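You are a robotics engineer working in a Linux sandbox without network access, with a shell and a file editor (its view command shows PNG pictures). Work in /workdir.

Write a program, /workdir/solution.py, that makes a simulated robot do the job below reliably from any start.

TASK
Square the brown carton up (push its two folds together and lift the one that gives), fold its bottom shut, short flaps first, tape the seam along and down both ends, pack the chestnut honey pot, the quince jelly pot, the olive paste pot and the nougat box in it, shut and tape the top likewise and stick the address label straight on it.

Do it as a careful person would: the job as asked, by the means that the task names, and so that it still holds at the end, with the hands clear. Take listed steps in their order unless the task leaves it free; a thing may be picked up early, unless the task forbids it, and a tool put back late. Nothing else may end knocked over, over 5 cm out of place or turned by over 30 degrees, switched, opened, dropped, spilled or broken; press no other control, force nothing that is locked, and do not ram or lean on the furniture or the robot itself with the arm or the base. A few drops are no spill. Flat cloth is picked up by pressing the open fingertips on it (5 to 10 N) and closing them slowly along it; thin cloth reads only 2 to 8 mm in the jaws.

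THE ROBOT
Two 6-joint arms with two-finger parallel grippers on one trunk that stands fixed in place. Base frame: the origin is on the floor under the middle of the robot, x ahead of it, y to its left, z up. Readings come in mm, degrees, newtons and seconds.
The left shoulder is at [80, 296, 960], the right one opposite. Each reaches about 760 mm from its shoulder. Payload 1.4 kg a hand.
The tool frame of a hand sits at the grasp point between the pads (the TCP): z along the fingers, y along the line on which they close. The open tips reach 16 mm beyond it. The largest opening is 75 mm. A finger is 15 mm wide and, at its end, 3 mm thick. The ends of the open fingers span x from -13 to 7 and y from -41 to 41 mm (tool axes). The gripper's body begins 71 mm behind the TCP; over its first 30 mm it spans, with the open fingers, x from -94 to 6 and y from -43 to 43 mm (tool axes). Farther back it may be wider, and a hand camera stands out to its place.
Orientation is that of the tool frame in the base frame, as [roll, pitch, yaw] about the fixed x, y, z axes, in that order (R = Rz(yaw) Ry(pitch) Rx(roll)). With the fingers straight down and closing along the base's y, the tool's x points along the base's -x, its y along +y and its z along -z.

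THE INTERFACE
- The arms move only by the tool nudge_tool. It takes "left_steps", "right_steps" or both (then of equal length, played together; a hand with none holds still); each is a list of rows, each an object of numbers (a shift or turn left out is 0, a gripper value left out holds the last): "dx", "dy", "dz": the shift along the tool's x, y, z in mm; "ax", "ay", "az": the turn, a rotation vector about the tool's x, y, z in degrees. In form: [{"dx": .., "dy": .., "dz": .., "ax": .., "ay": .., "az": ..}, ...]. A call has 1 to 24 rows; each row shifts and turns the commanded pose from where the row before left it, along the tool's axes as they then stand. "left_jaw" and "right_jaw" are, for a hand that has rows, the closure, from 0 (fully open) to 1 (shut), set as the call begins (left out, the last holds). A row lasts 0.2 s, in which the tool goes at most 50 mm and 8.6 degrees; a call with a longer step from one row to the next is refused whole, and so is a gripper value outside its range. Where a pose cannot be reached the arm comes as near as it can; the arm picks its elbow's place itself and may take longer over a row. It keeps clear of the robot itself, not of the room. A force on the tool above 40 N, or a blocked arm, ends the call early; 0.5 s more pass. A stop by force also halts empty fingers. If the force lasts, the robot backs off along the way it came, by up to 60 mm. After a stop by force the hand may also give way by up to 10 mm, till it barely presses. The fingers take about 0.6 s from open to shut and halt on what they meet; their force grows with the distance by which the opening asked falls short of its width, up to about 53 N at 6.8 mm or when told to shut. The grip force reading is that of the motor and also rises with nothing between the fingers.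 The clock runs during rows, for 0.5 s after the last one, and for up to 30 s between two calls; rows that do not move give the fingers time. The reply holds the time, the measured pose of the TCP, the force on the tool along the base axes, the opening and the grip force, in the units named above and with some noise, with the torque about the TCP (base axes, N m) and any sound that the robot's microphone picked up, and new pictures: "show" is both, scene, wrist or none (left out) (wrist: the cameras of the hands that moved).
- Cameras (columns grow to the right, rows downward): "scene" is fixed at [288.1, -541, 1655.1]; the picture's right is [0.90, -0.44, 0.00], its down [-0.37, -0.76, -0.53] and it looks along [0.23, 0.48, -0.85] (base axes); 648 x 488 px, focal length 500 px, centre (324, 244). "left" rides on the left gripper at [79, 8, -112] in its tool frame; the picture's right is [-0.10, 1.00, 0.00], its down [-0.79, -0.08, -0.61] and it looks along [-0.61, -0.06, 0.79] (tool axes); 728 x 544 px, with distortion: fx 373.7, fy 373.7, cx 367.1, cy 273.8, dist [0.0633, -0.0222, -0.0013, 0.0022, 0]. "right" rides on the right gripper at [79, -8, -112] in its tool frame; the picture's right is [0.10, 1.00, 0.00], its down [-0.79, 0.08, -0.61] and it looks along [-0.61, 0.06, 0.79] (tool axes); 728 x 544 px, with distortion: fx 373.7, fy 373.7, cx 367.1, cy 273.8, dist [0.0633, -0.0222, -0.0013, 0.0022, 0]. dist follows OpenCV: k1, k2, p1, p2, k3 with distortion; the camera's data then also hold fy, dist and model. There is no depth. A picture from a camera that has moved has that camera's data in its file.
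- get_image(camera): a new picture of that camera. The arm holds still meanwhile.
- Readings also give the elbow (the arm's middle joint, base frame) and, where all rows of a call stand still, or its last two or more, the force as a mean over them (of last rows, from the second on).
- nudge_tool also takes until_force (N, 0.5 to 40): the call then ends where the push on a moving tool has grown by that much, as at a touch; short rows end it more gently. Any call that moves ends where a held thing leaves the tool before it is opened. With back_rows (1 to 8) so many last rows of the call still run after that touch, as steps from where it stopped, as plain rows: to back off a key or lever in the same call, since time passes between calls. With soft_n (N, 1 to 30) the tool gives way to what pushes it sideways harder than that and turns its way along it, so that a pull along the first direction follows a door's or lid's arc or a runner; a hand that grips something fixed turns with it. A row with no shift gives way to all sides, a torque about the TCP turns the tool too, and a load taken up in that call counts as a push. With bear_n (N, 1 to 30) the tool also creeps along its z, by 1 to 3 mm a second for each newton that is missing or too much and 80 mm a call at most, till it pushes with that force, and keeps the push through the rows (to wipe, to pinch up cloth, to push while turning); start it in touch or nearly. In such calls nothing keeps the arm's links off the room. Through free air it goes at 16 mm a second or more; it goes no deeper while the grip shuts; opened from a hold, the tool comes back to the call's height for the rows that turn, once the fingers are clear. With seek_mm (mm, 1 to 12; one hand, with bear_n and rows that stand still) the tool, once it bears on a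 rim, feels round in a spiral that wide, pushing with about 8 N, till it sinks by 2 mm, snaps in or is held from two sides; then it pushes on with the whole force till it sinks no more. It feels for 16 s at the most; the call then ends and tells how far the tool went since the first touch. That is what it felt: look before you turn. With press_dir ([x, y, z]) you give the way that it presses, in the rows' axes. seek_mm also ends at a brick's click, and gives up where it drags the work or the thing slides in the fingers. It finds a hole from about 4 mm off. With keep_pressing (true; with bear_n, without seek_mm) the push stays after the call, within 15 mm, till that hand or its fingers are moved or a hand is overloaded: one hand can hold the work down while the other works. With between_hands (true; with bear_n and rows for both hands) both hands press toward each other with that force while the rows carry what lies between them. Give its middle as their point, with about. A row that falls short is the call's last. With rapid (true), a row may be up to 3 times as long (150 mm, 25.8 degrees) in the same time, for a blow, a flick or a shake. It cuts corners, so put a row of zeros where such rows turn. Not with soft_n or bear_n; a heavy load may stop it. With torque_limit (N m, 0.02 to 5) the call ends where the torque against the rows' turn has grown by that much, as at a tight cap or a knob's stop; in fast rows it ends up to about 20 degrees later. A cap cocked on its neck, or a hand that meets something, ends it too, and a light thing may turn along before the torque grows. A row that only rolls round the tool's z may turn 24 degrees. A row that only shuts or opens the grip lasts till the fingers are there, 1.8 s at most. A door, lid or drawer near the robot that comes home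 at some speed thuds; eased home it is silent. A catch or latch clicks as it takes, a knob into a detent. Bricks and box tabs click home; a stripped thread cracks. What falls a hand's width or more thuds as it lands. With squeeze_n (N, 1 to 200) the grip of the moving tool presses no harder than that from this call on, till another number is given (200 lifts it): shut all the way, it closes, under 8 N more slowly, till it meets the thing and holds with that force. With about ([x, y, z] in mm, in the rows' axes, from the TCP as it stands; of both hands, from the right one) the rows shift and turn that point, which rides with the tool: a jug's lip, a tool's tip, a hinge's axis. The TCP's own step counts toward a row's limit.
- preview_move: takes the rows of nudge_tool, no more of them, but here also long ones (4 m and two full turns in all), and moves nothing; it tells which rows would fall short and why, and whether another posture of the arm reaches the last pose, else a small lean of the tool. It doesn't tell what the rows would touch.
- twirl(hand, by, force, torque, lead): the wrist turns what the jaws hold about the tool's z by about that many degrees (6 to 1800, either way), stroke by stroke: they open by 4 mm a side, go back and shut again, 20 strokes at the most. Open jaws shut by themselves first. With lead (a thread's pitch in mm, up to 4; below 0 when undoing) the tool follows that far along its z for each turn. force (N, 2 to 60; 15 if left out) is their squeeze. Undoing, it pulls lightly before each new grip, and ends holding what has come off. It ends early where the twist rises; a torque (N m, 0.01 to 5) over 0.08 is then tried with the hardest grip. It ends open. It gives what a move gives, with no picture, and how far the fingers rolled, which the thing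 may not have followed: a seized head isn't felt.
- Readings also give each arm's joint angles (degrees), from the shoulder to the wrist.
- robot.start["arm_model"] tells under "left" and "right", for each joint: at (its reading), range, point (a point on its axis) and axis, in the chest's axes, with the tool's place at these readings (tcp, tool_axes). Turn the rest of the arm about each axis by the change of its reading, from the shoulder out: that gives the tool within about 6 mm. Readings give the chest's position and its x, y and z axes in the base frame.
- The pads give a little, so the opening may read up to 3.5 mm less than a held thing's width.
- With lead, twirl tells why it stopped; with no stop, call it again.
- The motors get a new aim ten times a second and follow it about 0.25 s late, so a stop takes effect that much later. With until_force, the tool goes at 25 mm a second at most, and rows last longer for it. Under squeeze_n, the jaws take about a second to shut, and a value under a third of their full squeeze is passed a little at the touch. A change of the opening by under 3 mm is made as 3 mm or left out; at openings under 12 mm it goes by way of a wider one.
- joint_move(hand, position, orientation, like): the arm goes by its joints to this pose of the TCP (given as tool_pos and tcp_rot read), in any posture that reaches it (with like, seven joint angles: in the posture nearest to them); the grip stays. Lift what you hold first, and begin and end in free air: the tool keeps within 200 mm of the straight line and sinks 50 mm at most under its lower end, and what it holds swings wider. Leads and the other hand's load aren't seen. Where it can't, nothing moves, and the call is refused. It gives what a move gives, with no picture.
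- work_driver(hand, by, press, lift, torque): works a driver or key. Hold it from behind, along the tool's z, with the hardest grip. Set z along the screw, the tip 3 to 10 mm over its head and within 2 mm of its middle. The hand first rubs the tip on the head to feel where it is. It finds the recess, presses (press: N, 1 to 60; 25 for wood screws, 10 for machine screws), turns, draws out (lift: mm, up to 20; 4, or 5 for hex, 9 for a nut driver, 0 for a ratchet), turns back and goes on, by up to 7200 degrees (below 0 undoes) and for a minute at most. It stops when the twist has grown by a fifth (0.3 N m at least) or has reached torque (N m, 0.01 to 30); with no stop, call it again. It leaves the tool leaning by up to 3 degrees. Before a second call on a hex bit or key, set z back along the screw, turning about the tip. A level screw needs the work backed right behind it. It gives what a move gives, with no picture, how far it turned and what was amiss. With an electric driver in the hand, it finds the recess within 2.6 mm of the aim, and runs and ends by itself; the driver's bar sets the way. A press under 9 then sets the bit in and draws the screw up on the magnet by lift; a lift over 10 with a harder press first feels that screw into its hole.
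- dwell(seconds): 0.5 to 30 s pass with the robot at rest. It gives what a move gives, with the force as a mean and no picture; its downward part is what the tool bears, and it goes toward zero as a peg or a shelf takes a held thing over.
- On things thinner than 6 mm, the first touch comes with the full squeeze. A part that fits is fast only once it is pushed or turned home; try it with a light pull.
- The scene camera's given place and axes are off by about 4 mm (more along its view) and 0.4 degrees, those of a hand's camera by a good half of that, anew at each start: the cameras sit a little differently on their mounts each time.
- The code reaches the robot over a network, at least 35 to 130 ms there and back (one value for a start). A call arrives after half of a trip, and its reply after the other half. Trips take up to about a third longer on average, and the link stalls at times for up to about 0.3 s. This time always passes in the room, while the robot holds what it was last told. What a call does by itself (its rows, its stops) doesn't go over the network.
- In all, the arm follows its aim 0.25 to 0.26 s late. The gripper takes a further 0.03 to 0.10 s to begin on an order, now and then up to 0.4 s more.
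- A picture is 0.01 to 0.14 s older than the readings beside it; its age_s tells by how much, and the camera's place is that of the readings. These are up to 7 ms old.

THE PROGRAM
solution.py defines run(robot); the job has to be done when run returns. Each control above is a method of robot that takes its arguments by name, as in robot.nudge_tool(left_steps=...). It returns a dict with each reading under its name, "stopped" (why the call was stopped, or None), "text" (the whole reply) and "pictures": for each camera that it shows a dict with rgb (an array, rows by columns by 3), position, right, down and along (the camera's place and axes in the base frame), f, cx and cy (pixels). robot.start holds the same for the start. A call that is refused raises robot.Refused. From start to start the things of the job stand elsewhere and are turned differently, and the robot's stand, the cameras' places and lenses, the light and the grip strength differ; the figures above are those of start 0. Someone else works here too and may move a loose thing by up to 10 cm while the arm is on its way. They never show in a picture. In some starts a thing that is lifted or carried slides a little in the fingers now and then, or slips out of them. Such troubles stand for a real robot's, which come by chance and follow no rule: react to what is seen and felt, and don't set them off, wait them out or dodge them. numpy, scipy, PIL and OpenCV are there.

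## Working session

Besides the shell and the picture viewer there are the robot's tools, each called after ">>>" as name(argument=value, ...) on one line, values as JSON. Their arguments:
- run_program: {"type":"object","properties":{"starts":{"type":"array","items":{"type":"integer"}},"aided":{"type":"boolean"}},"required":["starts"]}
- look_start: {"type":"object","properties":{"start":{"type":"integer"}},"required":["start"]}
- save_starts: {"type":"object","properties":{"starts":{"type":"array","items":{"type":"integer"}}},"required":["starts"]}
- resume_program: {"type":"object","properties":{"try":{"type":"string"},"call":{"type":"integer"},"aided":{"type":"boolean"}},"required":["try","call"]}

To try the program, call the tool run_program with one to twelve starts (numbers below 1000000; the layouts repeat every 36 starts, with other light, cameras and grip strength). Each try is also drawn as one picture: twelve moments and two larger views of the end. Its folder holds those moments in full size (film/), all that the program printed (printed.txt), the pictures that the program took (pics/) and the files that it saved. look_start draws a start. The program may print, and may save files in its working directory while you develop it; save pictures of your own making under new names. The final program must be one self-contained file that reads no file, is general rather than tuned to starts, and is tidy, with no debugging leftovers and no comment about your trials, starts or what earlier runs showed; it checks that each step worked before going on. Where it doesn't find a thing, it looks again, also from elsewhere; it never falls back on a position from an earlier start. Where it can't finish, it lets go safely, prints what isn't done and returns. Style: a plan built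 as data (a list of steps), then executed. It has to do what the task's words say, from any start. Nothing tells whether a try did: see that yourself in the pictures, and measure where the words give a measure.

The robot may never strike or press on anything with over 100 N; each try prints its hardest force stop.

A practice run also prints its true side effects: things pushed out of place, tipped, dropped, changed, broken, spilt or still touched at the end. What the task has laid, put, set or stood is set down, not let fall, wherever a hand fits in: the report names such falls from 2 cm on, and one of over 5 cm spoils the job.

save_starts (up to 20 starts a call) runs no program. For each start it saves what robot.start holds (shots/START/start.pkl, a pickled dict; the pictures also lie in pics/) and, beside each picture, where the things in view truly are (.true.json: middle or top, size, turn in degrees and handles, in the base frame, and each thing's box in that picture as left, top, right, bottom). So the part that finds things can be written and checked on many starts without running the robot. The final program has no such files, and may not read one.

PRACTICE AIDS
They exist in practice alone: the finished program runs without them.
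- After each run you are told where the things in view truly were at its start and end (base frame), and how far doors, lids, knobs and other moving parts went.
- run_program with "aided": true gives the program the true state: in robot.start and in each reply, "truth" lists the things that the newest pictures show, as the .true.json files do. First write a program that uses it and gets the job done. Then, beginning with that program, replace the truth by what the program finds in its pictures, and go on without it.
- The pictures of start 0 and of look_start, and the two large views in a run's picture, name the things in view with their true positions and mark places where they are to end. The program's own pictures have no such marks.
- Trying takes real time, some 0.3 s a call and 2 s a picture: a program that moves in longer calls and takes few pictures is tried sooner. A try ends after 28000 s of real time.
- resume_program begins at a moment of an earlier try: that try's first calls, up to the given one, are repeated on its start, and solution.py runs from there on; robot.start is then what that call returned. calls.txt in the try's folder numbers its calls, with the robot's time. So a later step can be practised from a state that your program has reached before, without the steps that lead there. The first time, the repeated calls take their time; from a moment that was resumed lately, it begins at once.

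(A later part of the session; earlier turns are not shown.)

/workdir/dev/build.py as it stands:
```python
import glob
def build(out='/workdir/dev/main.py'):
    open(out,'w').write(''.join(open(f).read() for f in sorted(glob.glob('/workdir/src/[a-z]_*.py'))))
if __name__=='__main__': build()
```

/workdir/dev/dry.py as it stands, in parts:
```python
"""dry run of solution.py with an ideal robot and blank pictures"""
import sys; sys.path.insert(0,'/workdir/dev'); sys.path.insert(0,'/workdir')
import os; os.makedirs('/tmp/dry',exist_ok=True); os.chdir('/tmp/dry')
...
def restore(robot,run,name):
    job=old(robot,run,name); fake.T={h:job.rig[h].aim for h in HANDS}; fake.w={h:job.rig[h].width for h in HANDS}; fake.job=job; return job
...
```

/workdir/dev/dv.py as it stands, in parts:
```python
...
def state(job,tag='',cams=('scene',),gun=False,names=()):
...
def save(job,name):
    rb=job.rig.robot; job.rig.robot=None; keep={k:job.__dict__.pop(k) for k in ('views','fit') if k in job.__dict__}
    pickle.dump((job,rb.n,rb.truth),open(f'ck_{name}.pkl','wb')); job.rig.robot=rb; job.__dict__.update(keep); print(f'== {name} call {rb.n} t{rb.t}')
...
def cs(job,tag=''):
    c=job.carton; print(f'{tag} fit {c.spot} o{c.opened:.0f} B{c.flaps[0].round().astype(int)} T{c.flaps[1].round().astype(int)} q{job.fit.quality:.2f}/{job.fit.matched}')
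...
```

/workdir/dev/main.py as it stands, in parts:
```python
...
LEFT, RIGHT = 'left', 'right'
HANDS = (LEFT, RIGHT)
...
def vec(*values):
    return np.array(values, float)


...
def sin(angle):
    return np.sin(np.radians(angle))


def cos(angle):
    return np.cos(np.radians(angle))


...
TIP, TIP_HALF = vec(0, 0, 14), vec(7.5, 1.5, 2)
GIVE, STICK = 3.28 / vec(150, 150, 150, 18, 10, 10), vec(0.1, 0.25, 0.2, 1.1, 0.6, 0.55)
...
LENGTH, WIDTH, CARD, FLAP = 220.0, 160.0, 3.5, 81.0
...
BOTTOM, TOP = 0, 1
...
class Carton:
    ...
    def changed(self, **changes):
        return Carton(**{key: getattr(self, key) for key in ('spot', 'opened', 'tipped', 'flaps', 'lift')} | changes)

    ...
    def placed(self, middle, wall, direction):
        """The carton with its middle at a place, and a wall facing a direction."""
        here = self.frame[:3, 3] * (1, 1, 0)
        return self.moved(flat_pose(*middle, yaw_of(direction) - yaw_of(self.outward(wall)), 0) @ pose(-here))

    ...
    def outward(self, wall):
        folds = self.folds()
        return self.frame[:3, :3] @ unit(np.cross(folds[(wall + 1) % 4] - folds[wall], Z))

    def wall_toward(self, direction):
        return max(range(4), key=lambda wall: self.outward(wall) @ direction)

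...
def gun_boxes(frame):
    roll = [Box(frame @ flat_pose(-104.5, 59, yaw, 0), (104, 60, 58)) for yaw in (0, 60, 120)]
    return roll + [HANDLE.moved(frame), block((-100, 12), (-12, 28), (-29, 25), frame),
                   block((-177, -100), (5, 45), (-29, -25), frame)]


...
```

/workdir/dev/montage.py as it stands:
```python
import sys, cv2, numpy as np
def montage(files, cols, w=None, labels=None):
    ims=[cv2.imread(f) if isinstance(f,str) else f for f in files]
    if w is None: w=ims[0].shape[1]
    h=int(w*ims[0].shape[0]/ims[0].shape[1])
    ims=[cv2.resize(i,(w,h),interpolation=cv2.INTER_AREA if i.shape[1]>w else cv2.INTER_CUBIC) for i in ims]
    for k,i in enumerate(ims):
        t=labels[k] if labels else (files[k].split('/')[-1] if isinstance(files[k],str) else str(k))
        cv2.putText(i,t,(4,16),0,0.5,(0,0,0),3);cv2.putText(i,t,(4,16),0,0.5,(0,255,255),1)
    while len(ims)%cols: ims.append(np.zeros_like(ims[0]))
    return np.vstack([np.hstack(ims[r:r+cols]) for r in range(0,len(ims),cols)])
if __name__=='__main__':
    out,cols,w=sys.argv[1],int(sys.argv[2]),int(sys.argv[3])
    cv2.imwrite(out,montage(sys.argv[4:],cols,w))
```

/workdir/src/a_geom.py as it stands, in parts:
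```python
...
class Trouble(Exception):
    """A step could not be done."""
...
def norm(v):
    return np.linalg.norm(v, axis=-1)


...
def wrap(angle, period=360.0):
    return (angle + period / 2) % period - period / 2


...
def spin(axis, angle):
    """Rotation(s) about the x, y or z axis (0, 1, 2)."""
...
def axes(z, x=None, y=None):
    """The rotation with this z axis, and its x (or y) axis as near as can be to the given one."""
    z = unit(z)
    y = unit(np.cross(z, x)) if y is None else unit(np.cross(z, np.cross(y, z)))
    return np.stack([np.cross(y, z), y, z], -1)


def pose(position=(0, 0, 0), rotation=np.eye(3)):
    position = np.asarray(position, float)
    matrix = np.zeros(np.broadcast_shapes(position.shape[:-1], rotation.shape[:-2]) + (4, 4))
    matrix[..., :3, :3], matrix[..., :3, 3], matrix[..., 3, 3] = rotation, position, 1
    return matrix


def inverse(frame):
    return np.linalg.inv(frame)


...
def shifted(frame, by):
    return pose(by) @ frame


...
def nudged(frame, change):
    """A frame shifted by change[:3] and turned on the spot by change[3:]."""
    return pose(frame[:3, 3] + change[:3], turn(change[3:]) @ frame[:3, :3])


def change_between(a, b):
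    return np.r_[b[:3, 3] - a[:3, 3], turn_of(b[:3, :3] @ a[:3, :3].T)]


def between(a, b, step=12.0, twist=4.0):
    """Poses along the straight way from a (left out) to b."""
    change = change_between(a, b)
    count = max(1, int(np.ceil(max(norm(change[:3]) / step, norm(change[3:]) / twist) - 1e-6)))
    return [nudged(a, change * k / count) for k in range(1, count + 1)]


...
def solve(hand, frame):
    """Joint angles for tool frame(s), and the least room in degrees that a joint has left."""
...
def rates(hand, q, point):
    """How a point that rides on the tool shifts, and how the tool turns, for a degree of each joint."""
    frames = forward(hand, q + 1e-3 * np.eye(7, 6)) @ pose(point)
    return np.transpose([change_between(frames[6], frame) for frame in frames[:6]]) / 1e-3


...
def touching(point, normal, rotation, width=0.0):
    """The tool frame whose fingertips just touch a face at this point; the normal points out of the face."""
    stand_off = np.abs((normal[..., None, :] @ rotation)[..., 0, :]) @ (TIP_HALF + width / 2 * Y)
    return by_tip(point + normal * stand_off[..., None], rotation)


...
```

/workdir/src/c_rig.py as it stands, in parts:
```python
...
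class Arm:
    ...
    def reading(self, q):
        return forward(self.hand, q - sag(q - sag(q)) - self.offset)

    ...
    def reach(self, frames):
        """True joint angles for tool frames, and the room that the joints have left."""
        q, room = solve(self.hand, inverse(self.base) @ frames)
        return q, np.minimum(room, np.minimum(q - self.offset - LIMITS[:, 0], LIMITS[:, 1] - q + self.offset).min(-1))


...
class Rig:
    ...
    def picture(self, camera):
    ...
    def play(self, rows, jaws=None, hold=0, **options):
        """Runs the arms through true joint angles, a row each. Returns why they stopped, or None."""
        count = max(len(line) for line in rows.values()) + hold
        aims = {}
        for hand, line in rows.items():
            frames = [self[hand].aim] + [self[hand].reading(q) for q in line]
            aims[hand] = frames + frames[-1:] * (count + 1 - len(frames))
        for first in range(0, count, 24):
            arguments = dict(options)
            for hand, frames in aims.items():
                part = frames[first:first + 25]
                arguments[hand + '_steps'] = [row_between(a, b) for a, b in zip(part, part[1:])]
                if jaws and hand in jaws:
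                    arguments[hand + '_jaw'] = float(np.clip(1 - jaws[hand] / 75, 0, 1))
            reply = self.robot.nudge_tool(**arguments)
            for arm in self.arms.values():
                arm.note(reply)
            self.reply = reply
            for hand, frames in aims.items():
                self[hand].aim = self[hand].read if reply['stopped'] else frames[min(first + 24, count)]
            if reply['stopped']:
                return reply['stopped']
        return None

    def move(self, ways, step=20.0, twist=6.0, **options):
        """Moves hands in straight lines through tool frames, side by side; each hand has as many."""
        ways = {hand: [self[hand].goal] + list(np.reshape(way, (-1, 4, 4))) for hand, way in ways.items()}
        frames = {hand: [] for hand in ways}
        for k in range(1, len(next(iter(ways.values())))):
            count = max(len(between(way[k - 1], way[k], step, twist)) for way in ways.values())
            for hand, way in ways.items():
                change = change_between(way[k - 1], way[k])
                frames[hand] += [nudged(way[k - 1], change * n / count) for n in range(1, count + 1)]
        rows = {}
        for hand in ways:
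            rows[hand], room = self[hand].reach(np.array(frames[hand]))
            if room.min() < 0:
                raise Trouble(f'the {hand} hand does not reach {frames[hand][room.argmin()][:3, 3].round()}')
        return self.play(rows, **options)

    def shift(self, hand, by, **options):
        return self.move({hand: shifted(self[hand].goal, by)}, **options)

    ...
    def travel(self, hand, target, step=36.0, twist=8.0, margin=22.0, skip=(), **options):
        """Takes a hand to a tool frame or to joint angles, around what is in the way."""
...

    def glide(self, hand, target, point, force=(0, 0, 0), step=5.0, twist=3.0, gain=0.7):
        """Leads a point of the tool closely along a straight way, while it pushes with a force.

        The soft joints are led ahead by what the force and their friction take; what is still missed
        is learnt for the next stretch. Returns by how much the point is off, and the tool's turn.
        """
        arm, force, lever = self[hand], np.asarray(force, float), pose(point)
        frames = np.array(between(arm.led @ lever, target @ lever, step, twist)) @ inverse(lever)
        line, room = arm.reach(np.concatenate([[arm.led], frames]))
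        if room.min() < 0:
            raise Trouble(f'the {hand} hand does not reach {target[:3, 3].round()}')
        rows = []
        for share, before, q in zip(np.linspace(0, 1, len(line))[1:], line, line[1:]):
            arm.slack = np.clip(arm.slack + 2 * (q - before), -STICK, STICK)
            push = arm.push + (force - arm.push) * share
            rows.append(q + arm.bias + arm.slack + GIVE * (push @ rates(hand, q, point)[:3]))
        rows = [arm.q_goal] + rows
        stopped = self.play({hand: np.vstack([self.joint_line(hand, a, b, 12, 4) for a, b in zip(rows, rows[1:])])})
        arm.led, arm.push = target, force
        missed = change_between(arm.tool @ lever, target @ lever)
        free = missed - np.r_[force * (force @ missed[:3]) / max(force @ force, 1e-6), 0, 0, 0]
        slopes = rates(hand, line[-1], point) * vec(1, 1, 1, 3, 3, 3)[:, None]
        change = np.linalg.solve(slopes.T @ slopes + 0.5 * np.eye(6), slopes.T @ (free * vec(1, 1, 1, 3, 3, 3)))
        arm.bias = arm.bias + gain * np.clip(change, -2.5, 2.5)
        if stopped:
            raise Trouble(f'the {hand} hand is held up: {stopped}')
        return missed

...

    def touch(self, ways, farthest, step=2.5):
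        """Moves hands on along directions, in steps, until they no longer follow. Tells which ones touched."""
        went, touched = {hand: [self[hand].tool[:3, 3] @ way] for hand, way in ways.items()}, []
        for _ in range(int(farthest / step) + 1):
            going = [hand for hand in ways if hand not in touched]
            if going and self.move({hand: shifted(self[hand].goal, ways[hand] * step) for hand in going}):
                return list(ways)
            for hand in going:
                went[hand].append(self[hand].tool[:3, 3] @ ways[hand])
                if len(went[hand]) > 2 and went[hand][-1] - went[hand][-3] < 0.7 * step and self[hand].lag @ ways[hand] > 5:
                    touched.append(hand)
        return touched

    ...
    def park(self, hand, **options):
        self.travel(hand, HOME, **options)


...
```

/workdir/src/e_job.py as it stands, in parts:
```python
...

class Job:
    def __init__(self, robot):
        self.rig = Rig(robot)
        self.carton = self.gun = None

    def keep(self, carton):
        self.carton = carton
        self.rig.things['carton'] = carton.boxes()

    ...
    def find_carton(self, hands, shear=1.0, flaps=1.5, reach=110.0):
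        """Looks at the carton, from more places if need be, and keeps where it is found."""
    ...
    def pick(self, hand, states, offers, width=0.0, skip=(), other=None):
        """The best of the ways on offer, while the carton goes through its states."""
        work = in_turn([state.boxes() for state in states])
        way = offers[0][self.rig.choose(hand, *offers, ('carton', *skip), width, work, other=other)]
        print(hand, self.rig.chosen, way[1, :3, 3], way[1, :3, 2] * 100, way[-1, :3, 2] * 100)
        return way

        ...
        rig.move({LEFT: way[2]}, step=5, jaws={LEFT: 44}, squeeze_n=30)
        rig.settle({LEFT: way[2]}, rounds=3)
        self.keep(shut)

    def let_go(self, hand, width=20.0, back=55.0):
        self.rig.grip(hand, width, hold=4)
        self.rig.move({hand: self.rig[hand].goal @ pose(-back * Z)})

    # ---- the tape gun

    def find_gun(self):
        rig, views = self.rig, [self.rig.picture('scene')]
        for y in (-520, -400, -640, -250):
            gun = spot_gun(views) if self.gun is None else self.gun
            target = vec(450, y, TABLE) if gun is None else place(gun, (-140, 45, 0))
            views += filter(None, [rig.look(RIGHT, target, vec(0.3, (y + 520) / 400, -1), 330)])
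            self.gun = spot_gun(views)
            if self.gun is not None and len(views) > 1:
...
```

>>> resume_program(try="054_start5", call=329, aided=true)

```text
start 5: the program ran to its end; ended at 638 s after 63 calls; force stops 0; side effects: pk gun is still touched; picture: runs/063_start5/film.png
truly, at the start (base frame, mm): brown carton middle [368.0, -72.0, 722.0], turned -85.0 degrees; chestnut honey pot middle [424.0, 147.0, 753.0], turned -100.0 degrees; brown carton inside top [324.0, -76.0, 803.0], turned -85.0 degrees; quince jelly pot middle [435.0, 317.0, 753.0], turned -91.0 degrees; olive paste pot middle [496.0, 233.0, 753.0], turned 62.0 degrees; nougat box middle [328.0, 273.0, 755.0], turned -130.0 degrees; address label middle [591.0, 113.0, 795.0], turned -116.0 degrees; brown carton left bottom flap middle [279.0, -49.0, 728.0], turned to 0.0 degrees (shut 90.0, open 0.0); brown carton front bottom flap middle [277.0, -79.0, 722.0], turned to 0.0 degrees (shut 90.0, open 0.0); brown carton left wall middle [366.0, -42.0, 728.0], turned to 2.0 degrees (shut 90.0, open 0.0); brown carton left top flap middle [453.0, -35.0, 728.0], turned to 0.0 degrees (shut 90.0, open 0.0); brown carton back bottom flap middle [290.0, -239.0, 731.0], turned to 0.0 degrees (shut 90.0, open 0.0); brown carton front top flap middle [459.0, -65.0, 722.0], turned to 0.0 degrees (shut 90.0, open 0.0); brown carton back wall middle [381.0, -232.0, 731.0], turned to 178.0 degrees (shut 90.0, open 0.0); brown carton right bottom flap middle [296.0, -269.0, 725.0], turned to -0.0 degrees (shut 90.0, open 0.0); brown carton right wall middle [383.0, -262.0, 725.0], turned to 2.0 degrees (shut 90.0, open 0.0)
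truly, at the end (base frame, mm): brown carton middle [479.0, -38.0, 851.0], turned 139.0 degrees; chestnut honey pot middle [423.0, 150.0, 753.0], turned -101.0 degrees; brown carton inside top [426.0, -100.0, 896.0], turned 139.0 degrees; quince jelly pot middle [435.0, 317.0, 753.0], turned -91.0 degrees; olive paste pot middle [496.0, 233.0, 753.0], turned 62.0 degrees; nougat box middle [328.0, 273.0, 755.0], turned -130.0 degrees; address label middle [601.0, 128.0, 795.0], turned -119.0 degrees; red tape gun middle [429.0, -489.0, 892.0], turned 35.0 degrees; brown carton right bottom flap middle [372.0, -54.0, 898.0], turned to 89.9 degrees (shut 90.0, open 0.0); brown carton right wall middle [341.0, -28.0, 851.0], turned to 89.9 degrees (shut 90.0, open 0.0); brown carton front bottom flap middle [453.0, -69.0, 902.0], turned to 90.2 degrees (shut 90.0, open 0.0); brown carton back bottom flap middle [399.0, -132.0, 902.0], turned to 90.2 degrees (shut 90.0, open 0.0); brown carton back wall middle [373.0, -163.0, 851.0], turned to 90.1 degrees (shut 90.0, open 0.0); brown carton right top flap middle [342.0, -28.0, 764.0], turned to 0.6 degrees (shut 90.0, open 0.0); brown carton left bottom flap middle [480.0, -147.0, 898.0], turned to 89.9 degrees (shut 90.0, open 0.0); brown carton front top flap middle [479.0, -39.0, 760.0], turned to 1.5 degrees (shut 90.0, open 0.0)
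truly, parts that move: brown carton left bottom flap turns from 90 (shut) to 0 (open) degrees: 0 at the start, 0 to 90 on the way, 89.9 at the end; brown carton front bottom flap turns from 90 (shut) to 0 (open) degrees: 0 at the start, 0 to 90.3 on the way, 90.2 at the end; brown carton left wall turns from 90 (shut) to 0 (open) degrees: 2 at the start, 2 to 89.9 on the way, 89.9 at the end; brown carton left top flap turns from 90 (shut) to 0 (open) degrees: 0 at the start, 0 to 8.8 on the way, 8.8 at the end; brown carton back bottom flap turns from 90 (shut) to 0 (open) degrees: 0 at the start, 0 to 90.3 on the way, 90.2 at the end; brown carton front top flap turns from 90 (shut) to 0 (open) degrees: 0 at the start, 0 to 2.5 on the way, 1.5 at the end; brown carton back wall turns from 90 (shut) to 0 (open) degrees: 178 at the start, 90.1 to 178 on the way, 90.1 at the end; brown carton right bottom flap turns from 90 (shut) to 0 (open) degrees: -0 at the start, -0 to 90 on the way, 89.9 at the end
[ 1.3 -1.3  2.3  0.2 -0.6 -0.3]
  #336 heard: rip
  #337 heard: rip
  #339 heard: rip
up #340 | bB90 fB90 lB90 rB90 C[469, -75, 851] y124 t90 lw90 red tape g[543.0, -334.0, 972.0] y123.0 t90 lT9
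(-12, -4) [-1 -1  2] F [-5  2 -5]
  #344 heard: rip
(0, 12) [14 -3  0] F [-1  2  2]
(3, 12) [ 8  1 -2] F [-1  0  7]
  #348 heard: rip
  #349 heard: rip
  #350 heard: rip
  #352 heard: rip
top #353 | bB90 fB90 lB90 rB90 C[469, -75, 851] y124 t90 lw90 red tape g[431.0, -170.0, 1057.0] y61.0 t91 bT-3 lT9
== top call 354 t565.4
  #357 heard: rip, rip
  #359 heard: rip, rip
  #361 heard: rip
  #362 heard: rip
edge #363 | bB90 fB90 lB90 rB90 C[469, -74, 851] y125 t90 lw90 red tape g[287.0, 44.0, 1029.0] y-56.0 t90 bT-4 fT1
== edge call 363 t584.4
[22.7 16.8 17.1 35.5 32.1] [44.3 21.2 23.6 74.3 60.6]
[23.5 14.2 43.9] [182.6  60.3   0. ] [-56.5 -27.  -77.9]
 l p[415.3 -27.  910.8] lag[-14.6  32.6 -48.2] [13.7  1.2 -0.9] F[ 1.   0.  19.2] w0.0 q[ 27  29 101  24  60  98]
== pinned call 367 t595.9
(224, 12, 62) [ 17   6 -14] F [-3 -3 -4]
(239, -3, 70) [-1 -2 -2] F [ 5  0 -6]
  #372 heard: rip
(239, -5, 70) [-4 -1 -2] F [ 7  1 -4]
(239, -17, 70) [-4  0  2] F [ 5 -1 -2]
  #374 heard: rip
(239, -30, 70) [-4 -1  1] F [ 5 -1 -1]
  #375 heard: rip
(239, -44, 70) [-4 -1  0] F [ 5 -1 -1]
(239, -58, 70) [-4  0  0] F [ 5 -1 -2]
down #377 | bB90 fB90 lB90 rB90 C[469, -74, 851] y125 t90 lw90 red tape g[263.0, 75.0, 942.0] y-54.0 t91 bT-4 fT1
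== down call 377 t606.4
(239, -58, 55) [-4  0 -2] F [ 8  1 -5]
(239, -58, 45) [-5 -3 -2] F [ 5  1 -6]
  #380 heard: snap
(239, -58, 35) [-3  1  3] F [ 7  0 -1]
(239, -58, 28) [2 5 5] F [9 2 1]
(270, -50, 35) [-10 -11  -7] F [-4 -2 -4]
off #383 | bB90 fB90 lB90 rB90 C[470, -74, 851] y125 t90 lw90 bT-4 fT2
away #390 | bB90 lB90 C[479, -38, 851] y139 t90 lw90 bT-4 lT9
== taped call 392 t638.3
```

```bash
cd /workdir && python dev/montage.py v/m.png 3 560 runs/063_start5/a.png $(ls runs/063_start5/pics/*scene.png | tail -1) $(ls runs/063_start5/pics/*left.png | head -1)
```

```text
(no output)
```

View /workdir/v/m.png

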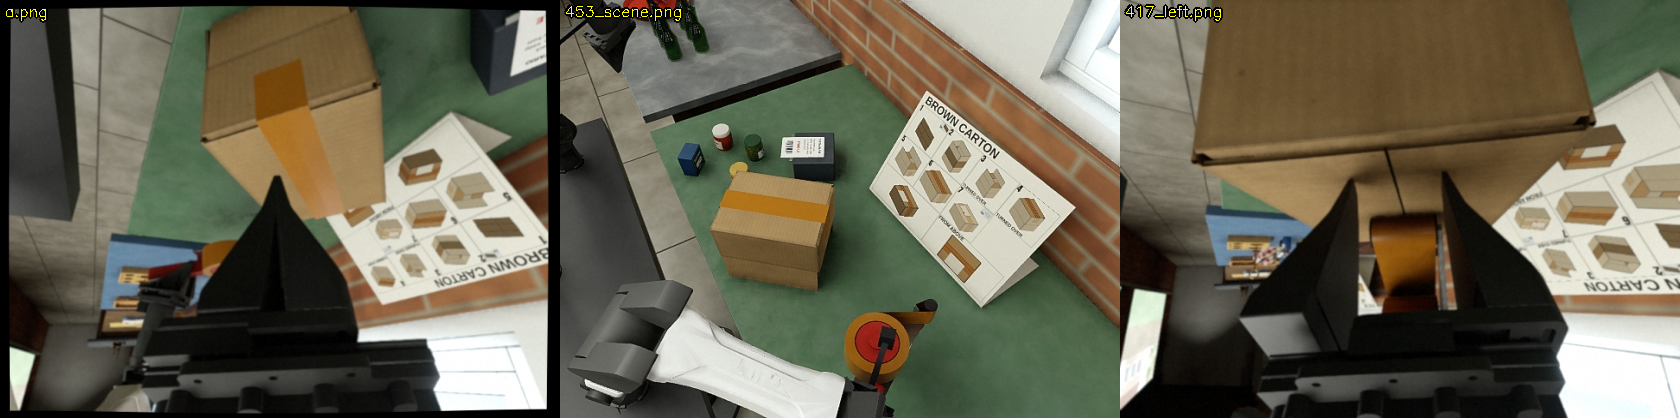

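```bash
cd /workdir && python - <<'E'
p='src/c_rig.py'; s=open(p).read()
a=s.index("    def glide(self"); b=s.index("    def touch(self")
s=s[:a]+'''    def guide(self, hand, point):
        """Begins to lead a point of the tool closely, from where it is now; see glide."""
        arm = self[hand]
        arm.point, arm.led, arm.bias, arm.slack, arm.push = point, arm.tool, arm.q_goal - arm.q, np.zeros(6), np.zeros(3)

    def glide(self, ways, forces=(), step=5.0, twist=3.0, **options):
        """Leads guided hands through tool frames, while they come to push with forces.

        The soft joints are led ahead by what the force and their friction take; what is still missed
        is learnt for the next stretch. Tells by how much each hand is off in the end.
        """
        forces = {hand: np.asarray(dict(forces).get(hand, 0 * Z), float) for hand in ways}
        rows, missed = {}, {}
        for hand, frames in self.side_by_side(ways, {hand: self[hand].led for hand in ways}, step, twist, 3).items():
            arm, line = self[hand], self.joints(hand, np.concatenate([[self[hand].led], frames]))
            rows[hand] = []
            for share, before, q in zip(np.linspace(0, 1, len(line))[1:], line, line[1:]):
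                arm.slack = np.clip(arm.slack + 2 * (q - before), -STICK, STICK)
                push = arm.push + (forces[hand] - arm.push) * share
                rows[hand].append(q + arm.bias + arm.slack + GIVE * (push @ rates(hand, q, arm.point)[:3]))
            arm.led, arm.push = frames[-1], forces[hand]
        stopped = self.play(rows, **options)
        if stopped:
            raise Trouble(f'a hand is held up: {stopped}')
        for hand, force in forces.items():
            arm, weights = self[hand], vec(1, 1, 1, 3, 3, 3)
            missed[hand] = change_between(arm.tool @ pose(arm.point), arm.led @ pose(arm.point))
            free = missed[hand] - np.r_[force * (force @ missed[hand][:3]) / max(force @ force, 1e-6), 0, 0, 0]
            slopes = rates(hand, arm.q, arm.point) * weights[:, None]
            change = np.linalg.solve(slopes.T @ slopes + 0.5 * np.eye(6), slopes.T @ (free * weights))
            arm.bias = arm.bias + 0.7 * np.clip(change, -2.5, 2.5)
        return missed

'''+s[b:]
a=s.index("    def move(self, ways"); b=s.index("    def shift(self")
s=s[:a]+'''    def side_by_side(self, ways, starts, step, twist, least=1):
        """For each hand as many tool frames, a row apart, on straight lines through the frames of its way."""
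        ways = {hand: [starts[hand]] + list(np.reshape(way, (-1, 4, 4))) for hand, way in ways.items()}
        frames = {hand: [] for hand in ways}
        for k in range(1, len(next(iter(ways.values())))):
            count = max(least * (k == 1), *(len(between(way[k - 1], way[k], step, twist)) for way in ways.values()))
            for hand, way in ways.items():
                change = change_between(way[k - 1], way[k])
                frames[hand] += [nudged(way[k - 1], change * n / count) for n in range(1, count + 1)]
        return {hand: np.array(line) for hand, line in frames.items()}

    def joints(self, hand, frames):
        q, room = self[hand].reach(frames)
        if room.min() < 0:
            raise Trouble(f'the {hand} hand does not reach {frames[room.argmin()][:3, 3].round()}')
        return q

    def move(self, ways, step=20.0, twist=6.0, **options):
        """Moves hands in straight lines through tool frames, side by side; each hand has as many."""
        frames = self.side_by_side(ways, {hand: self[hand].goal for hand in ways}, step, twist)
        return self.play({hand: self.joints(hand, line) for hand, line in frames.items()}, **options)

'''+s[b:]
s=s.replace('''        count = max(len(line) for line in rows.values()) + hold
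        aims = {}
        for hand, line in rows.items():
            frames = [self[hand].aim] + [self[hand].reading(q) for q in line]
            aims[hand] = frames + frames[-1:] * (count + 1 - len(frames))
''','''        aims = {hand: [self[hand].reading(q) for q in line] for hand, line in rows.items()}
        if any(aims.values()):
            aims = self.side_by_side(aims, {hand: self[hand].aim for hand in aims}, 48, 8.5)
        aims = {hand: [self[hand].aim, *frames] for hand, frames in aims.items()}
        aims = {hand: frames + frames[-1:] * hold for hand, frames in aims.items()}
        count = len(next(iter(aims.values()))) - 1
''')
open(p,'w').write(s)

p='src/e_job.py'; s=open(p).read()
s=s.replace('''    # ---- the tape gun
''','''    def clasps(self, path, wall, count=4000):
        """Ways for open fingertips to press on an end wall and go with the carton, clear of it first and last."""
        random, carton = self.rig.random, path[0]
        normal = carton.frame[:3, :3].T @ carton.outward(wall)
        around, slant = random.uniform(0, 360, (count, 1)), random.uniform(20, 60, (count, 1))
        across = Y * cos(around) + Z * sin(around)
        flip = random.choice([-1, 1], (count, 1))
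        rotation = axes(-normal * cos(slant) + np.cross(normal, across) * sin(slant), y=across * flip)
        offset = random.uniform(-1, 1, (count, 3)) * (vec(0, 62, 38) - np.abs(across) * CLASP / 2)
        grips = touching(normal * (LENGTH / 2 + CARD) + offset, normal, rotation)
        ways = np.array([state.frame for state in path]) @ grips[:, None]
        ways[:, [0, -1]] = np.array([path[0].frame, path[-1].frame]) @ shifted(grips, 22 * normal)[:, None]
        return ways, 0.3 * np.abs(slant[:, 0] - 35) + 0.15 * norm(offset - vec(0, 0, 14))

    def tip_over(self, goal, leftward):
        """Takes the carton between both hands and sets it down, a quarter turn on, as the goal shows it."""
        rig, start = self.rig, self.carton
        change = np.r_[goal.spot[:2] - start.spot[:2], wrap(goal.spot[2] - start.spot[2])]
        path = [start] * 2 + [start.changed(spot=start.spot + change * k, lift=20,
                                            tipped=start.tipped + k * (goal.tipped - start.tipped))
                              for k in np.linspace(0, 1, 9)] + [goal] * 2
        walls = {LEFT: start.wall_toward(leftward), RIGHT: start.wall_toward(-leftward)}
        ways = {hand: self.pick(hand, path, self.clasps(path, wall), CLASP, ['other']) for hand, wall in walls.items()}
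        for hand, way in ways.items():
            rig.travel(hand, way[0], jaws={hand: CLASP}, margin=15)
            rig.guide(hand, TIP)
        for k, force in [(0, 0), (1, 0), (1, 2), *((k, 7) for k in range(1, len(path) - 1)), (-2, 0), (-1, 0)]:
            off = rig.glide({hand: way[k] for hand, way in ways.items()},
                      {hand: -force * path[k].outward(wall) for hand, wall in walls.items()})
            print(k, *[off[hand][:3].round() for hand in HANDS], *[rig[hand].force.round() for hand in HANDS])
        self.keep(goal)

    # ---- the tape gun
''')
s=s.replace("class Job:","CLASP = 60.0\n\n\nclass Job:")
s+='''
    def put_gun(self):
        rig, frame = self.rig, self.gun @ inverse(self.gun_in_hand)
        rig.travel(RIGHT, shifted(frame, 50 * Z), step=25, twist=6)
        rig.guide(RIGHT, self.gun_in_hand[:3, 3])
        for height in (25, 8, -2):
            rig.glide({RIGHT: shifted(frame, height * Z)})
        rig[RIGHT].load = np.zeros((0, 4))
        rig.things['gun'] = gun_boxes(self.gun)
        rig.move({RIGHT: frame}, jaws={RIGHT: 55}, hold=3)
        rig.move({RIGHT: frame @ pose(-70 * Z)})
'''
open(p,'w').write(s)
E
python dev/build.py
cat > solution.py <<'E'
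import sys; sys.path.insert(0,'/workdir/dev')
from dv import *
def run(robot):
    job=restore(robot,'063_start5','taped'); rig=job.rig; end=BOTTOM; SEAM=spin(2,122.)@X; FAR=np.cross(SEAM,Z)
    job.put_gun(); state(job,'put',gun=True); rig.park(RIGHT); rig.park(LEFT)
    c=job.carton; job.keep(c.placed((422,-101),c.wall_toward(SEAM),spin(2,139.)@X)); job.find_carton([LEFT],shear=.5,flaps=1); cs(job); save(job,'gunless')
    c=job.carton; L=c.wall_toward(SEAM); d=90*np.sign(np.cross(Z,c.ahead)@SEAM)
    for goal in (c.changed(tipped=90+d).placed((430,-130),L,spin(2,105.)@X),c.changed(tipped=90+2*d).placed((430,-130),L,spin(2,105.)@X)):
        job.tip_over(goal,SEAM); state(job,'tipped')
        job.find_carton([RIGHT],shear=.5,flaps=2,reach=40); cs(job); print(goal.spot); save(job,f'tip{goal.tipped:.0f}')
E
python dev/dry.py | egrep -v '^-?[0-9]+ \['
```

```text
 fit [ 422.6 -101.5 -130.5] o89 B[90 90 90 90] T[ 2  7 -4  1] q1.00/100
== gunless call 404 t0
left [26.2 15.2  6.3] [318.6 -20.3 851.3] [ 92.7 -19.6 -31.9] [ -9.3 -88.7 -45.2]
right [ 4.  22.9 56.1] [ 524.  -180.   852.5] [  8.3  99.1 -10.6] [-25.2  53.3 -80.8]
 fit [ 430.2 -130.7 -165. ] o89 B[90 90 90 90] T[ 2  7 -4  1] q1.00/100
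[ 430.2 -130.7 -165. ]
== tip0 call 427 t0
left [16.2  8.1 28.7] [377.8  -8.6 800.3] [ 64.2 -65.3 -40.2] [-19.  -87.2 -45.1]
right [ 8.1 14.4 40.3] [ 457.5 -255.9  827.2] [ 64.3  75.5 -12.8] [-26.4  51.3 -81.7]
 fit [ 430.2 -130.7 -165.5] o89 B[90 90 90 90] T[ 2  7 -4  1] q1.00/100
[ 430.2 -130.7 -165.5]
== tip-90 call 449 t0
DRY OK 1.7
```

>>> resume_program(try="063_start5", call=392, aided=true)

```text
start 5: the program crashed; ended at 692 s after 30 calls; force stops 1, the hardest at 47 N; side effects: pacco right is still touched; pacco left is still touched; pacco back bottom is still touched; pacco right bottom is still touched; picture: runs/064_start5/film.png
truly, at the start (base frame, mm): brown carton middle [368.0, -72.0, 722.0], turned -85.0 degrees; chestnut honey pot middle [424.0, 147.0, 753.0], turned -100.0 degrees; brown carton inside top [324.0, -76.0, 803.0], turned -85.0 degrees; quince jelly pot middle [435.0, 317.0, 753.0], turned -91.0 degrees; olive paste pot middle [496.0, 233.0, 753.0], turned 62.0 degrees; nougat box middle [328.0, 273.0, 755.0], turned -130.0 degrees; address label middle [591.0, 113.0, 795.0], turned -116.0 degrees; brown carton left bottom flap middle [279.0, -49.0, 728.0], turned to 0.0 degrees (shut 90.0, open 0.0); brown carton front bottom flap middle [277.0, -79.0, 722.0], turned to 0.0 degrees (shut 90.0, open 0.0); brown carton left wall middle [366.0, -42.0, 728.0], turned to 2.0 degrees (shut 90.0, open 0.0); brown carton left top flap middle [453.0, -35.0, 728.0], turned to 0.0 degrees (shut 90.0, open 0.0); brown carton back bottom flap middle [290.0, -239.0, 731.0], turned to 0.0 degrees (shut 90.0, open 0.0); brown carton front top flap middle [459.0, -65.0, 722.0], turned to 0.0 degrees (shut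 90.0, open 0.0); brown carton back wall middle [381.0, -232.0, 731.0], turned to 178.0 degrees (shut 90.0, open 0.0); brown carton right bottom flap middle [296.0, -269.0, 725.0], turned to -0.0 degrees (shut 90.0, open 0.0); brown carton right wall middle [383.0, -262.0, 725.0], turned to 2.0 degrees (shut 90.0, open 0.0)
truly, at the end (base frame, mm): brown carton middle [534.0, -128.0, 851.0], turned 110.0 degrees; chestnut honey pot middle [423.0, 150.0, 753.0], turned -101.0 degrees; brown carton inside top [457.0, -156.0, 896.0], turned 110.0 degrees; quince jelly pot middle [435.0, 317.0, 753.0], turned -91.0 degrees; olive paste pot middle [496.0, 233.0, 753.0], turned 62.0 degrees; nougat box middle [328.0, 273.0, 755.0], turned -130.0 degrees; address label middle [601.0, 128.0, 795.0], turned -119.0 degrees; brown carton left wall middle [494.0, -261.0, 851.0], turned to 89.9 degrees (shut 90.0, open 0.0); brown carton right bottom flap middle [433.0, -89.0, 898.0], turned to 89.9 degrees (shut 90.0, open 0.0); brown carton right wall middle [419.0, -51.0, 851.0], turned to 89.9 degrees (shut 90.0, open 0.0); brown carton left top flap middle [492.0, -255.0, 764.0], turned to 8.8 degrees (shut 90.0, open 0.0); brown carton left bottom flap middle [481.0, -223.0, 898.0], turned to 89.9 degrees (shut 90.0, open 0.0); brown carton front bottom flap middle [495.0, -142.0, 902.0], turned to 90.2 degrees (shut 90.0, open 0.0); brown carton back bottom flap middle [418.0, -170.0, 902.0], turned to 90.2 degrees (shut 90.0, open 0.0); brown carton right top flap middle [419.0, -51.0, 764.0], turned to 0.6 degrees (shut 90.0, open 0.0); brown carton back wall middle [380.0, -184.0, 851.0], turned to 90.1 degrees (shut 90.0, open 0.0)
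truly, parts that move: brown carton left bottom flap turns from 90 (shut) to 0 (open) degrees: 0 at the start, 0 to 90 on the way, 89.9 at the end; brown carton front bottom flap turns from 90 (shut) to 0 (open) degrees: 0 at the start, 0 to 90.3 on the way, 90.2 at the end; brown carton left wall turns from 90 (shut) to 0 (open) degrees: 2 at the start, 2 to 89.9 on the way, 89.9 at the end; brown carton left top flap turns from 90 (shut) to 0 (open) degrees: 0 at the start, 0 to 8.8 on the way, 8.8 at the end; brown carton back bottom flap turns from 90 (shut) to 0 (open) degrees: 0 at the start, 0 to 90.3 on the way, 90.2 at the end; brown carton front top flap turns from 90 (shut) to 0 (open) degrees: 0 at the start, 0 to 1.5 on the way, 1.5 at the end; brown carton back wall turns from 90 (shut) to 0 (open) degrees: 178 at the start, 90.1 to 178 on the way, 90.1 at the end; brown carton right bottom flap turns from 90 (shut) to 0 (open) degrees: -0 at the start, -0 to 90 on the way, 89.9 at the end
put #399 | bw90 bB90 fB90 lB90 rB90 C[479, -38, 851] y139 t90 rw90 red tape g[471.0, -491.0, 749.0] y33.0 t0 fT2 rT1
 fit [ 420.  -102.5 -130.8] o90 B[90 90 90 90] T[ 1  7 -4  0] q0.85/228
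== gunless call 408 t664.8
left [26.7 15.9  7.2] [323.5 -13.4 852.9] [ 92.9 -20.2 -30.9] [ -8.3 -88.7 -45.5]
right [ 7.3 22.1 48.2] [ 527.9 -172.9  860.2] [ 18.   97.2 -14.8] [-27.3  44.4 -85.3]
0 [-3.  6. -4.] [ 0. -1. -2.] [-1.  1.  2.] [-4.  2.  1.]
1 [-1.  1. -4.] [ 0. -0. -0.] [-1.  3.  2.] [ 4. -2. -3.]
1 [-1.  2.  0.] [ 1. -1.  1.] [-3.  4.  2.] [ 6. -3. -3.]
1 [-2.  2. -0.] [ 2. -4.  0.] [-6.  8. -2.] [ 9. -6. -2.]
2 [-2.  2.  0.] [ 4. -4.  2.] [-6.  5. -2.] [ 6. -3. -2.]
3 [-1.  5. -0.] [ 5. -3. -4.] [-4.  1. -0.] [ 8. -4. -2.]
4 [-2.  2. -1.] [ 4. -4. -1.] [-4.  3. -0.] [ 5. -4. -3.]
5 [-4.  3. -5.] [ 2. -4. -1.] [-5.  5. -0.] [ 6. -4. -1.]
6 [-11.   7. -13.] [-5.  0.  0.] [-11.  11.  11.] [ 2. -5.  0.]
7 [-25.  16. -26.] [-12.   9.   5.] [-13.  15.  18.] [  4. -10.   3.]
8 [-47.  26. -36.] [-13.  21.   9.] [-10.  21.  28.] [  3. -14.   2.]
  STOP#422 stopped in row 3 (left hand): the force on the tool passed its limit at 47 N (the readings are from after the 
Traceback (most recent call last):
  File "solution.py", line 9, in run
    job.tip_over(goal,SEAM); state(job,'tipped')
    ~~~~~~~~~~~~^^^^^^^^^^^
  File "/workdir/dev/main.py", line 1326, in tip_over
    off = rig.glide({hand: way[k] for hand, way in ways.items()},
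  File "/workdir/dev/main.py", line 815, in glide
    raise Trouble(f'a hand is held up: {stopped}')
main.Trouble: a hand is held up: stopped in row 3 (left hand): the force on the tool passed its limit at 47 N (the readings are from after the stop); the commanded pose is now the measured one
```

View /workdir/runs/064_start5/film.png

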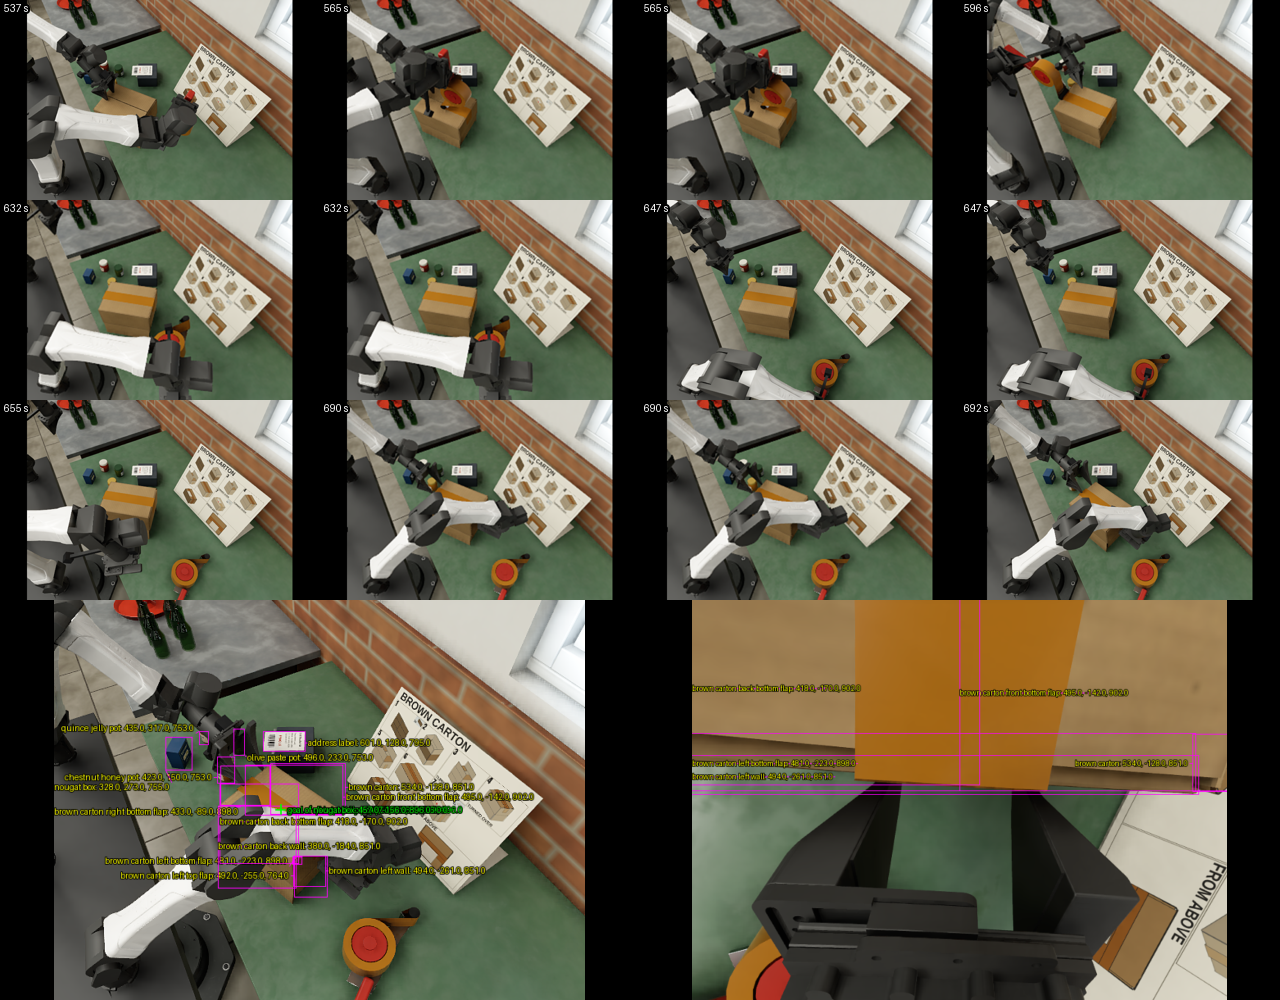

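```bash
cd /workdir && cat > solution.py <<'E'
import sys; sys.path.insert(0,'/workdir/dev')
from dv import *
def run(robot):
    job=restore(robot,'064_start5','gunless'); rig=job.rig; end=BOTTOM; SEAM=spin(2,122.)@X; FAR=np.cross(SEAM,Z)
    start=job.carton; L=start.wall_toward(SEAM); goal=start.changed(tipped=0).placed((430,-130),L,spin(2,105.)@X); leftward=SEAM
    change = np.r_[goal.spot[:2] - start.spot[:2], wrap(goal.spot[2] - start.spot[2])]
    path = [start] * 2 + [start.changed(spot=start.spot + change * k, lift=30, tipped=start.tipped + k * (goal.tipped - start.tipped)) for k in np.linspace(0, 1, 9)] + [goal] * 2
    walls = {LEFT: start.wall_toward(leftward), RIGHT: start.wall_toward(-leftward)}
    ways = {hand: job.pick(hand, path, job.clasps(path, wall), CLASP, ['other']) for hand, wall in walls.items()}
    for hand, way in ways.items():
        rig.travel(hand, way[0], jaws={hand: CLASP}, margin=15); rig.guide(hand, TIP)
    for k, force in [(0, 0), (1, 0), (1, 2), (1,7),(2,7),(3,7),(4,7),(4,12),(5,12)]:
        off = rig.glide({hand: way[k] for hand, way in ways.items()}, {hand: -force * path[k].outward(wall) for hand, wall in walls.items()})
        if force>2:
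            print(k, *[off[hand].round() for hand in HANDS], path[k].frame[:3,3]); state(job)
    for h in HANDS: rig.picture(h)
E
python dev/dry.py | tail -1
```

```text
DRY OK 0.6
```

>>> resume_program(try="064_start5", call=408, aided=true)

```text
start 5: the program ran to its end; ended at 689 s after 19 calls; force stops 0; side effects: pacco right is still touched; pacco left is still touched; pacco right bottom is still touched; picture: runs/065_start5/film.png
truly, at the start (base frame, mm): brown carton middle [368.0, -72.0, 722.0], turned -85.0 degrees; chestnut honey pot middle [424.0, 147.0, 753.0], turned -100.0 degrees; brown carton inside top [324.0, -76.0, 803.0], turned -85.0 degrees; quince jelly pot middle [435.0, 317.0, 753.0], turned -91.0 degrees; olive paste pot middle [496.0, 233.0, 753.0], turned 62.0 degrees; nougat box middle [328.0, 273.0, 755.0], turned -130.0 degrees; address label middle [591.0, 113.0, 795.0], turned -116.0 degrees; brown carton left bottom flap middle [279.0, -49.0, 728.0], turned to 0.0 degrees (shut 90.0, open 0.0); brown carton front bottom flap middle [277.0, -79.0, 722.0], turned to 0.0 degrees (shut 90.0, open 0.0); brown carton left wall middle [366.0, -42.0, 728.0], turned to 2.0 degrees (shut 90.0, open 0.0); brown carton left top flap middle [453.0, -35.0, 728.0], turned to 0.0 degrees (shut 90.0, open 0.0); brown carton back bottom flap middle [290.0, -239.0, 731.0], turned to 0.0 degrees (shut 90.0, open 0.0); brown carton front top flap middle [459.0, -65.0, 722.0], turned to 0.0 degrees (shut 90.0, open 0.0); brown carton back wall middle [381.0, -232.0, 731.0], turned to 178.0 degrees (shut 90.0, open 0.0); brown carton right bottom flap middle [296.0, -269.0, 725.0], turned to -0.0 degrees (shut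 90.0, open 0.0); brown carton right wall middle [383.0, -262.0, 725.0], turned to 2.0 degrees (shut 90.0, open 0.0)
truly, at the end (base frame, mm): brown carton middle [492.0, -46.0, 854.0], turned 135.0 degrees; chestnut honey pot middle [423.0, 150.0, 753.0], turned -101.0 degrees; quince jelly pot middle [435.0, 317.0, 753.0], turned -91.0 degrees; olive paste pot middle [496.0, 233.0, 753.0], turned 62.0 degrees; nougat box middle [328.0, 273.0, 755.0], turned -130.0 degrees; address label middle [601.0, 128.0, 795.0], turned -119.0 degrees; brown carton right wall middle [355.0, -24.0, 856.0], turned to 89.9 degrees (shut 90.0, open 0.0); brown carton left wall middle [512.0, -183.0, 851.0], turned to 89.9 degrees (shut 90.0, open 0.0); brown carton right bottom flap middle [384.0, -53.0, 902.0], turned to 89.9 degrees (shut 90.0, open 0.0); brown carton left bottom flap middle [484.0, -155.0, 899.0], turned to 89.9 degrees (shut 90.0, open 0.0); brown carton front bottom flap middle [463.0, -75.0, 904.0], turned to 90.2 degrees (shut 90.0, open 0.0); brown carton back bottom flap middle [405.0, -133.0, 904.0], turned to 90.2 degrees (shut 90.0, open 0.0); brown carton right top flap middle [354.0, -23.0, 768.0], turned to 0.7 degrees (shut 90.0, open 0.0); brown carton left top flap middle [506.0, -178.0, 765.0], turned to 8.8 degrees (shut 90.0, open 0.0); brown carton back wall middle [375.0, -161.0, 854.0], turned to 90.1 degrees (shut 90.0, open 0.0); brown carton back top flap middle [372.0, -161.0, 762.0], turned to -2.5 degrees (shut 90.0, open 0.0)
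truly, parts that move: brown carton left bottom flap turns from 90 (shut) to 0 (open) degrees: 0 at the start, 0 to 89.9 on the way, 89.9 at the end; brown carton front bottom flap turns from 90 (shut) to 0 (open) degrees: 0 at the start, 0 to 90.2 on the way, 90.2 at the end; brown carton left wall turns from 90 (shut) to 0 (open) degrees: 2 at the start, 2 to 89.9 on the way, 89.9 at the end; brown carton left top flap turns from 90 (shut) to 0 (open) degrees: 0 at the start, 0 to 8.8 on the way, 8.8 at the end; brown carton back bottom flap turns from 90 (shut) to 0 (open) degrees: 0 at the start, 0 to 90.2 on the way, 90.2 at the end; brown carton front top flap turns from 90 (shut) to 0 (open) degrees: 0 at the start, 0 to 1.5 on the way, 1.5 at the end; brown carton back wall turns from 90 (shut) to 0 (open) degrees: 178 at the start, 90.1 to 178 on the way, 90.1 at the end; brown carton right bottom flap turns from 90 (shut) to 0 (open) degrees: -0 at the start, -0 to 89.9 on the way, 89.9 at the end
left [26.7 15.9  7.2] [323.5 -13.4 852.9] [ 92.9 -20.2 -30.9] [ -8.3 -88.7 -45.5]
right [ 7.3 22.1 48.2] [ 527.9 -172.9  860.2] [ 18.   97.2 -14.8] [-27.3  44.4 -85.3]
1 [-2.  1. -1. -0.  0.  0.] [ 3. -4.  1. -0.  0. -0.] [ 419.8 -102.3  851.5]
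 #415 | bB90 fB90 lB90 rB90 C[478, -37, 852] y140 t90 lw90 bT-4 rT1
2 [-1.  2.  0. -0. -0.  1.] [ 5. -4.  3.  0.  1. -0.] [ 419.8 -102.3  881.5]
 #417 | bB90 fB90 lB90 rB90 C[472, -38, 857] y143 t90 lw90 bT-4 rT1
3 [ 1.  5.  1. -0. -1.  1.] [ 5. -5. -3. -1.  1. -1.] [ 421.1 -105.8  895.3]
 #419 | bB90 fB90 lB90 rB90 C[471, -36, 851] y145 t90 lw90 bT-4 rT1
4 [-1.  2. -1. -0. -0.  0.] [ 4. -5. -1. -1.  0. -0.] [ 422.3 -109.2  903.4]
 #421 | bB90 fB90 lB90 rB90 C[484, -38, 851] y140 t90 lw90 bT-4 rT1
4 [ 3.  7.  1.  0. -1.  2.] [ 5. -9. -1. -0. -0. -0.] [ 422.3 -109.2  903.4]
 #423 | bB90 fB90 lB90 rB90 C[482, -36, 852] y140 t90 lw90 bT-4 rT1
5 [-1.  4. -2. -0.  0.  0.] [ 4. -8.  0. -0.  2. -1.] [ 423.6 -112.7  905.7]
 #425 | bB90 fB90 lB90 rB90 C[492, -46, 854] y134 t90 lw90 lT9 rT1
```

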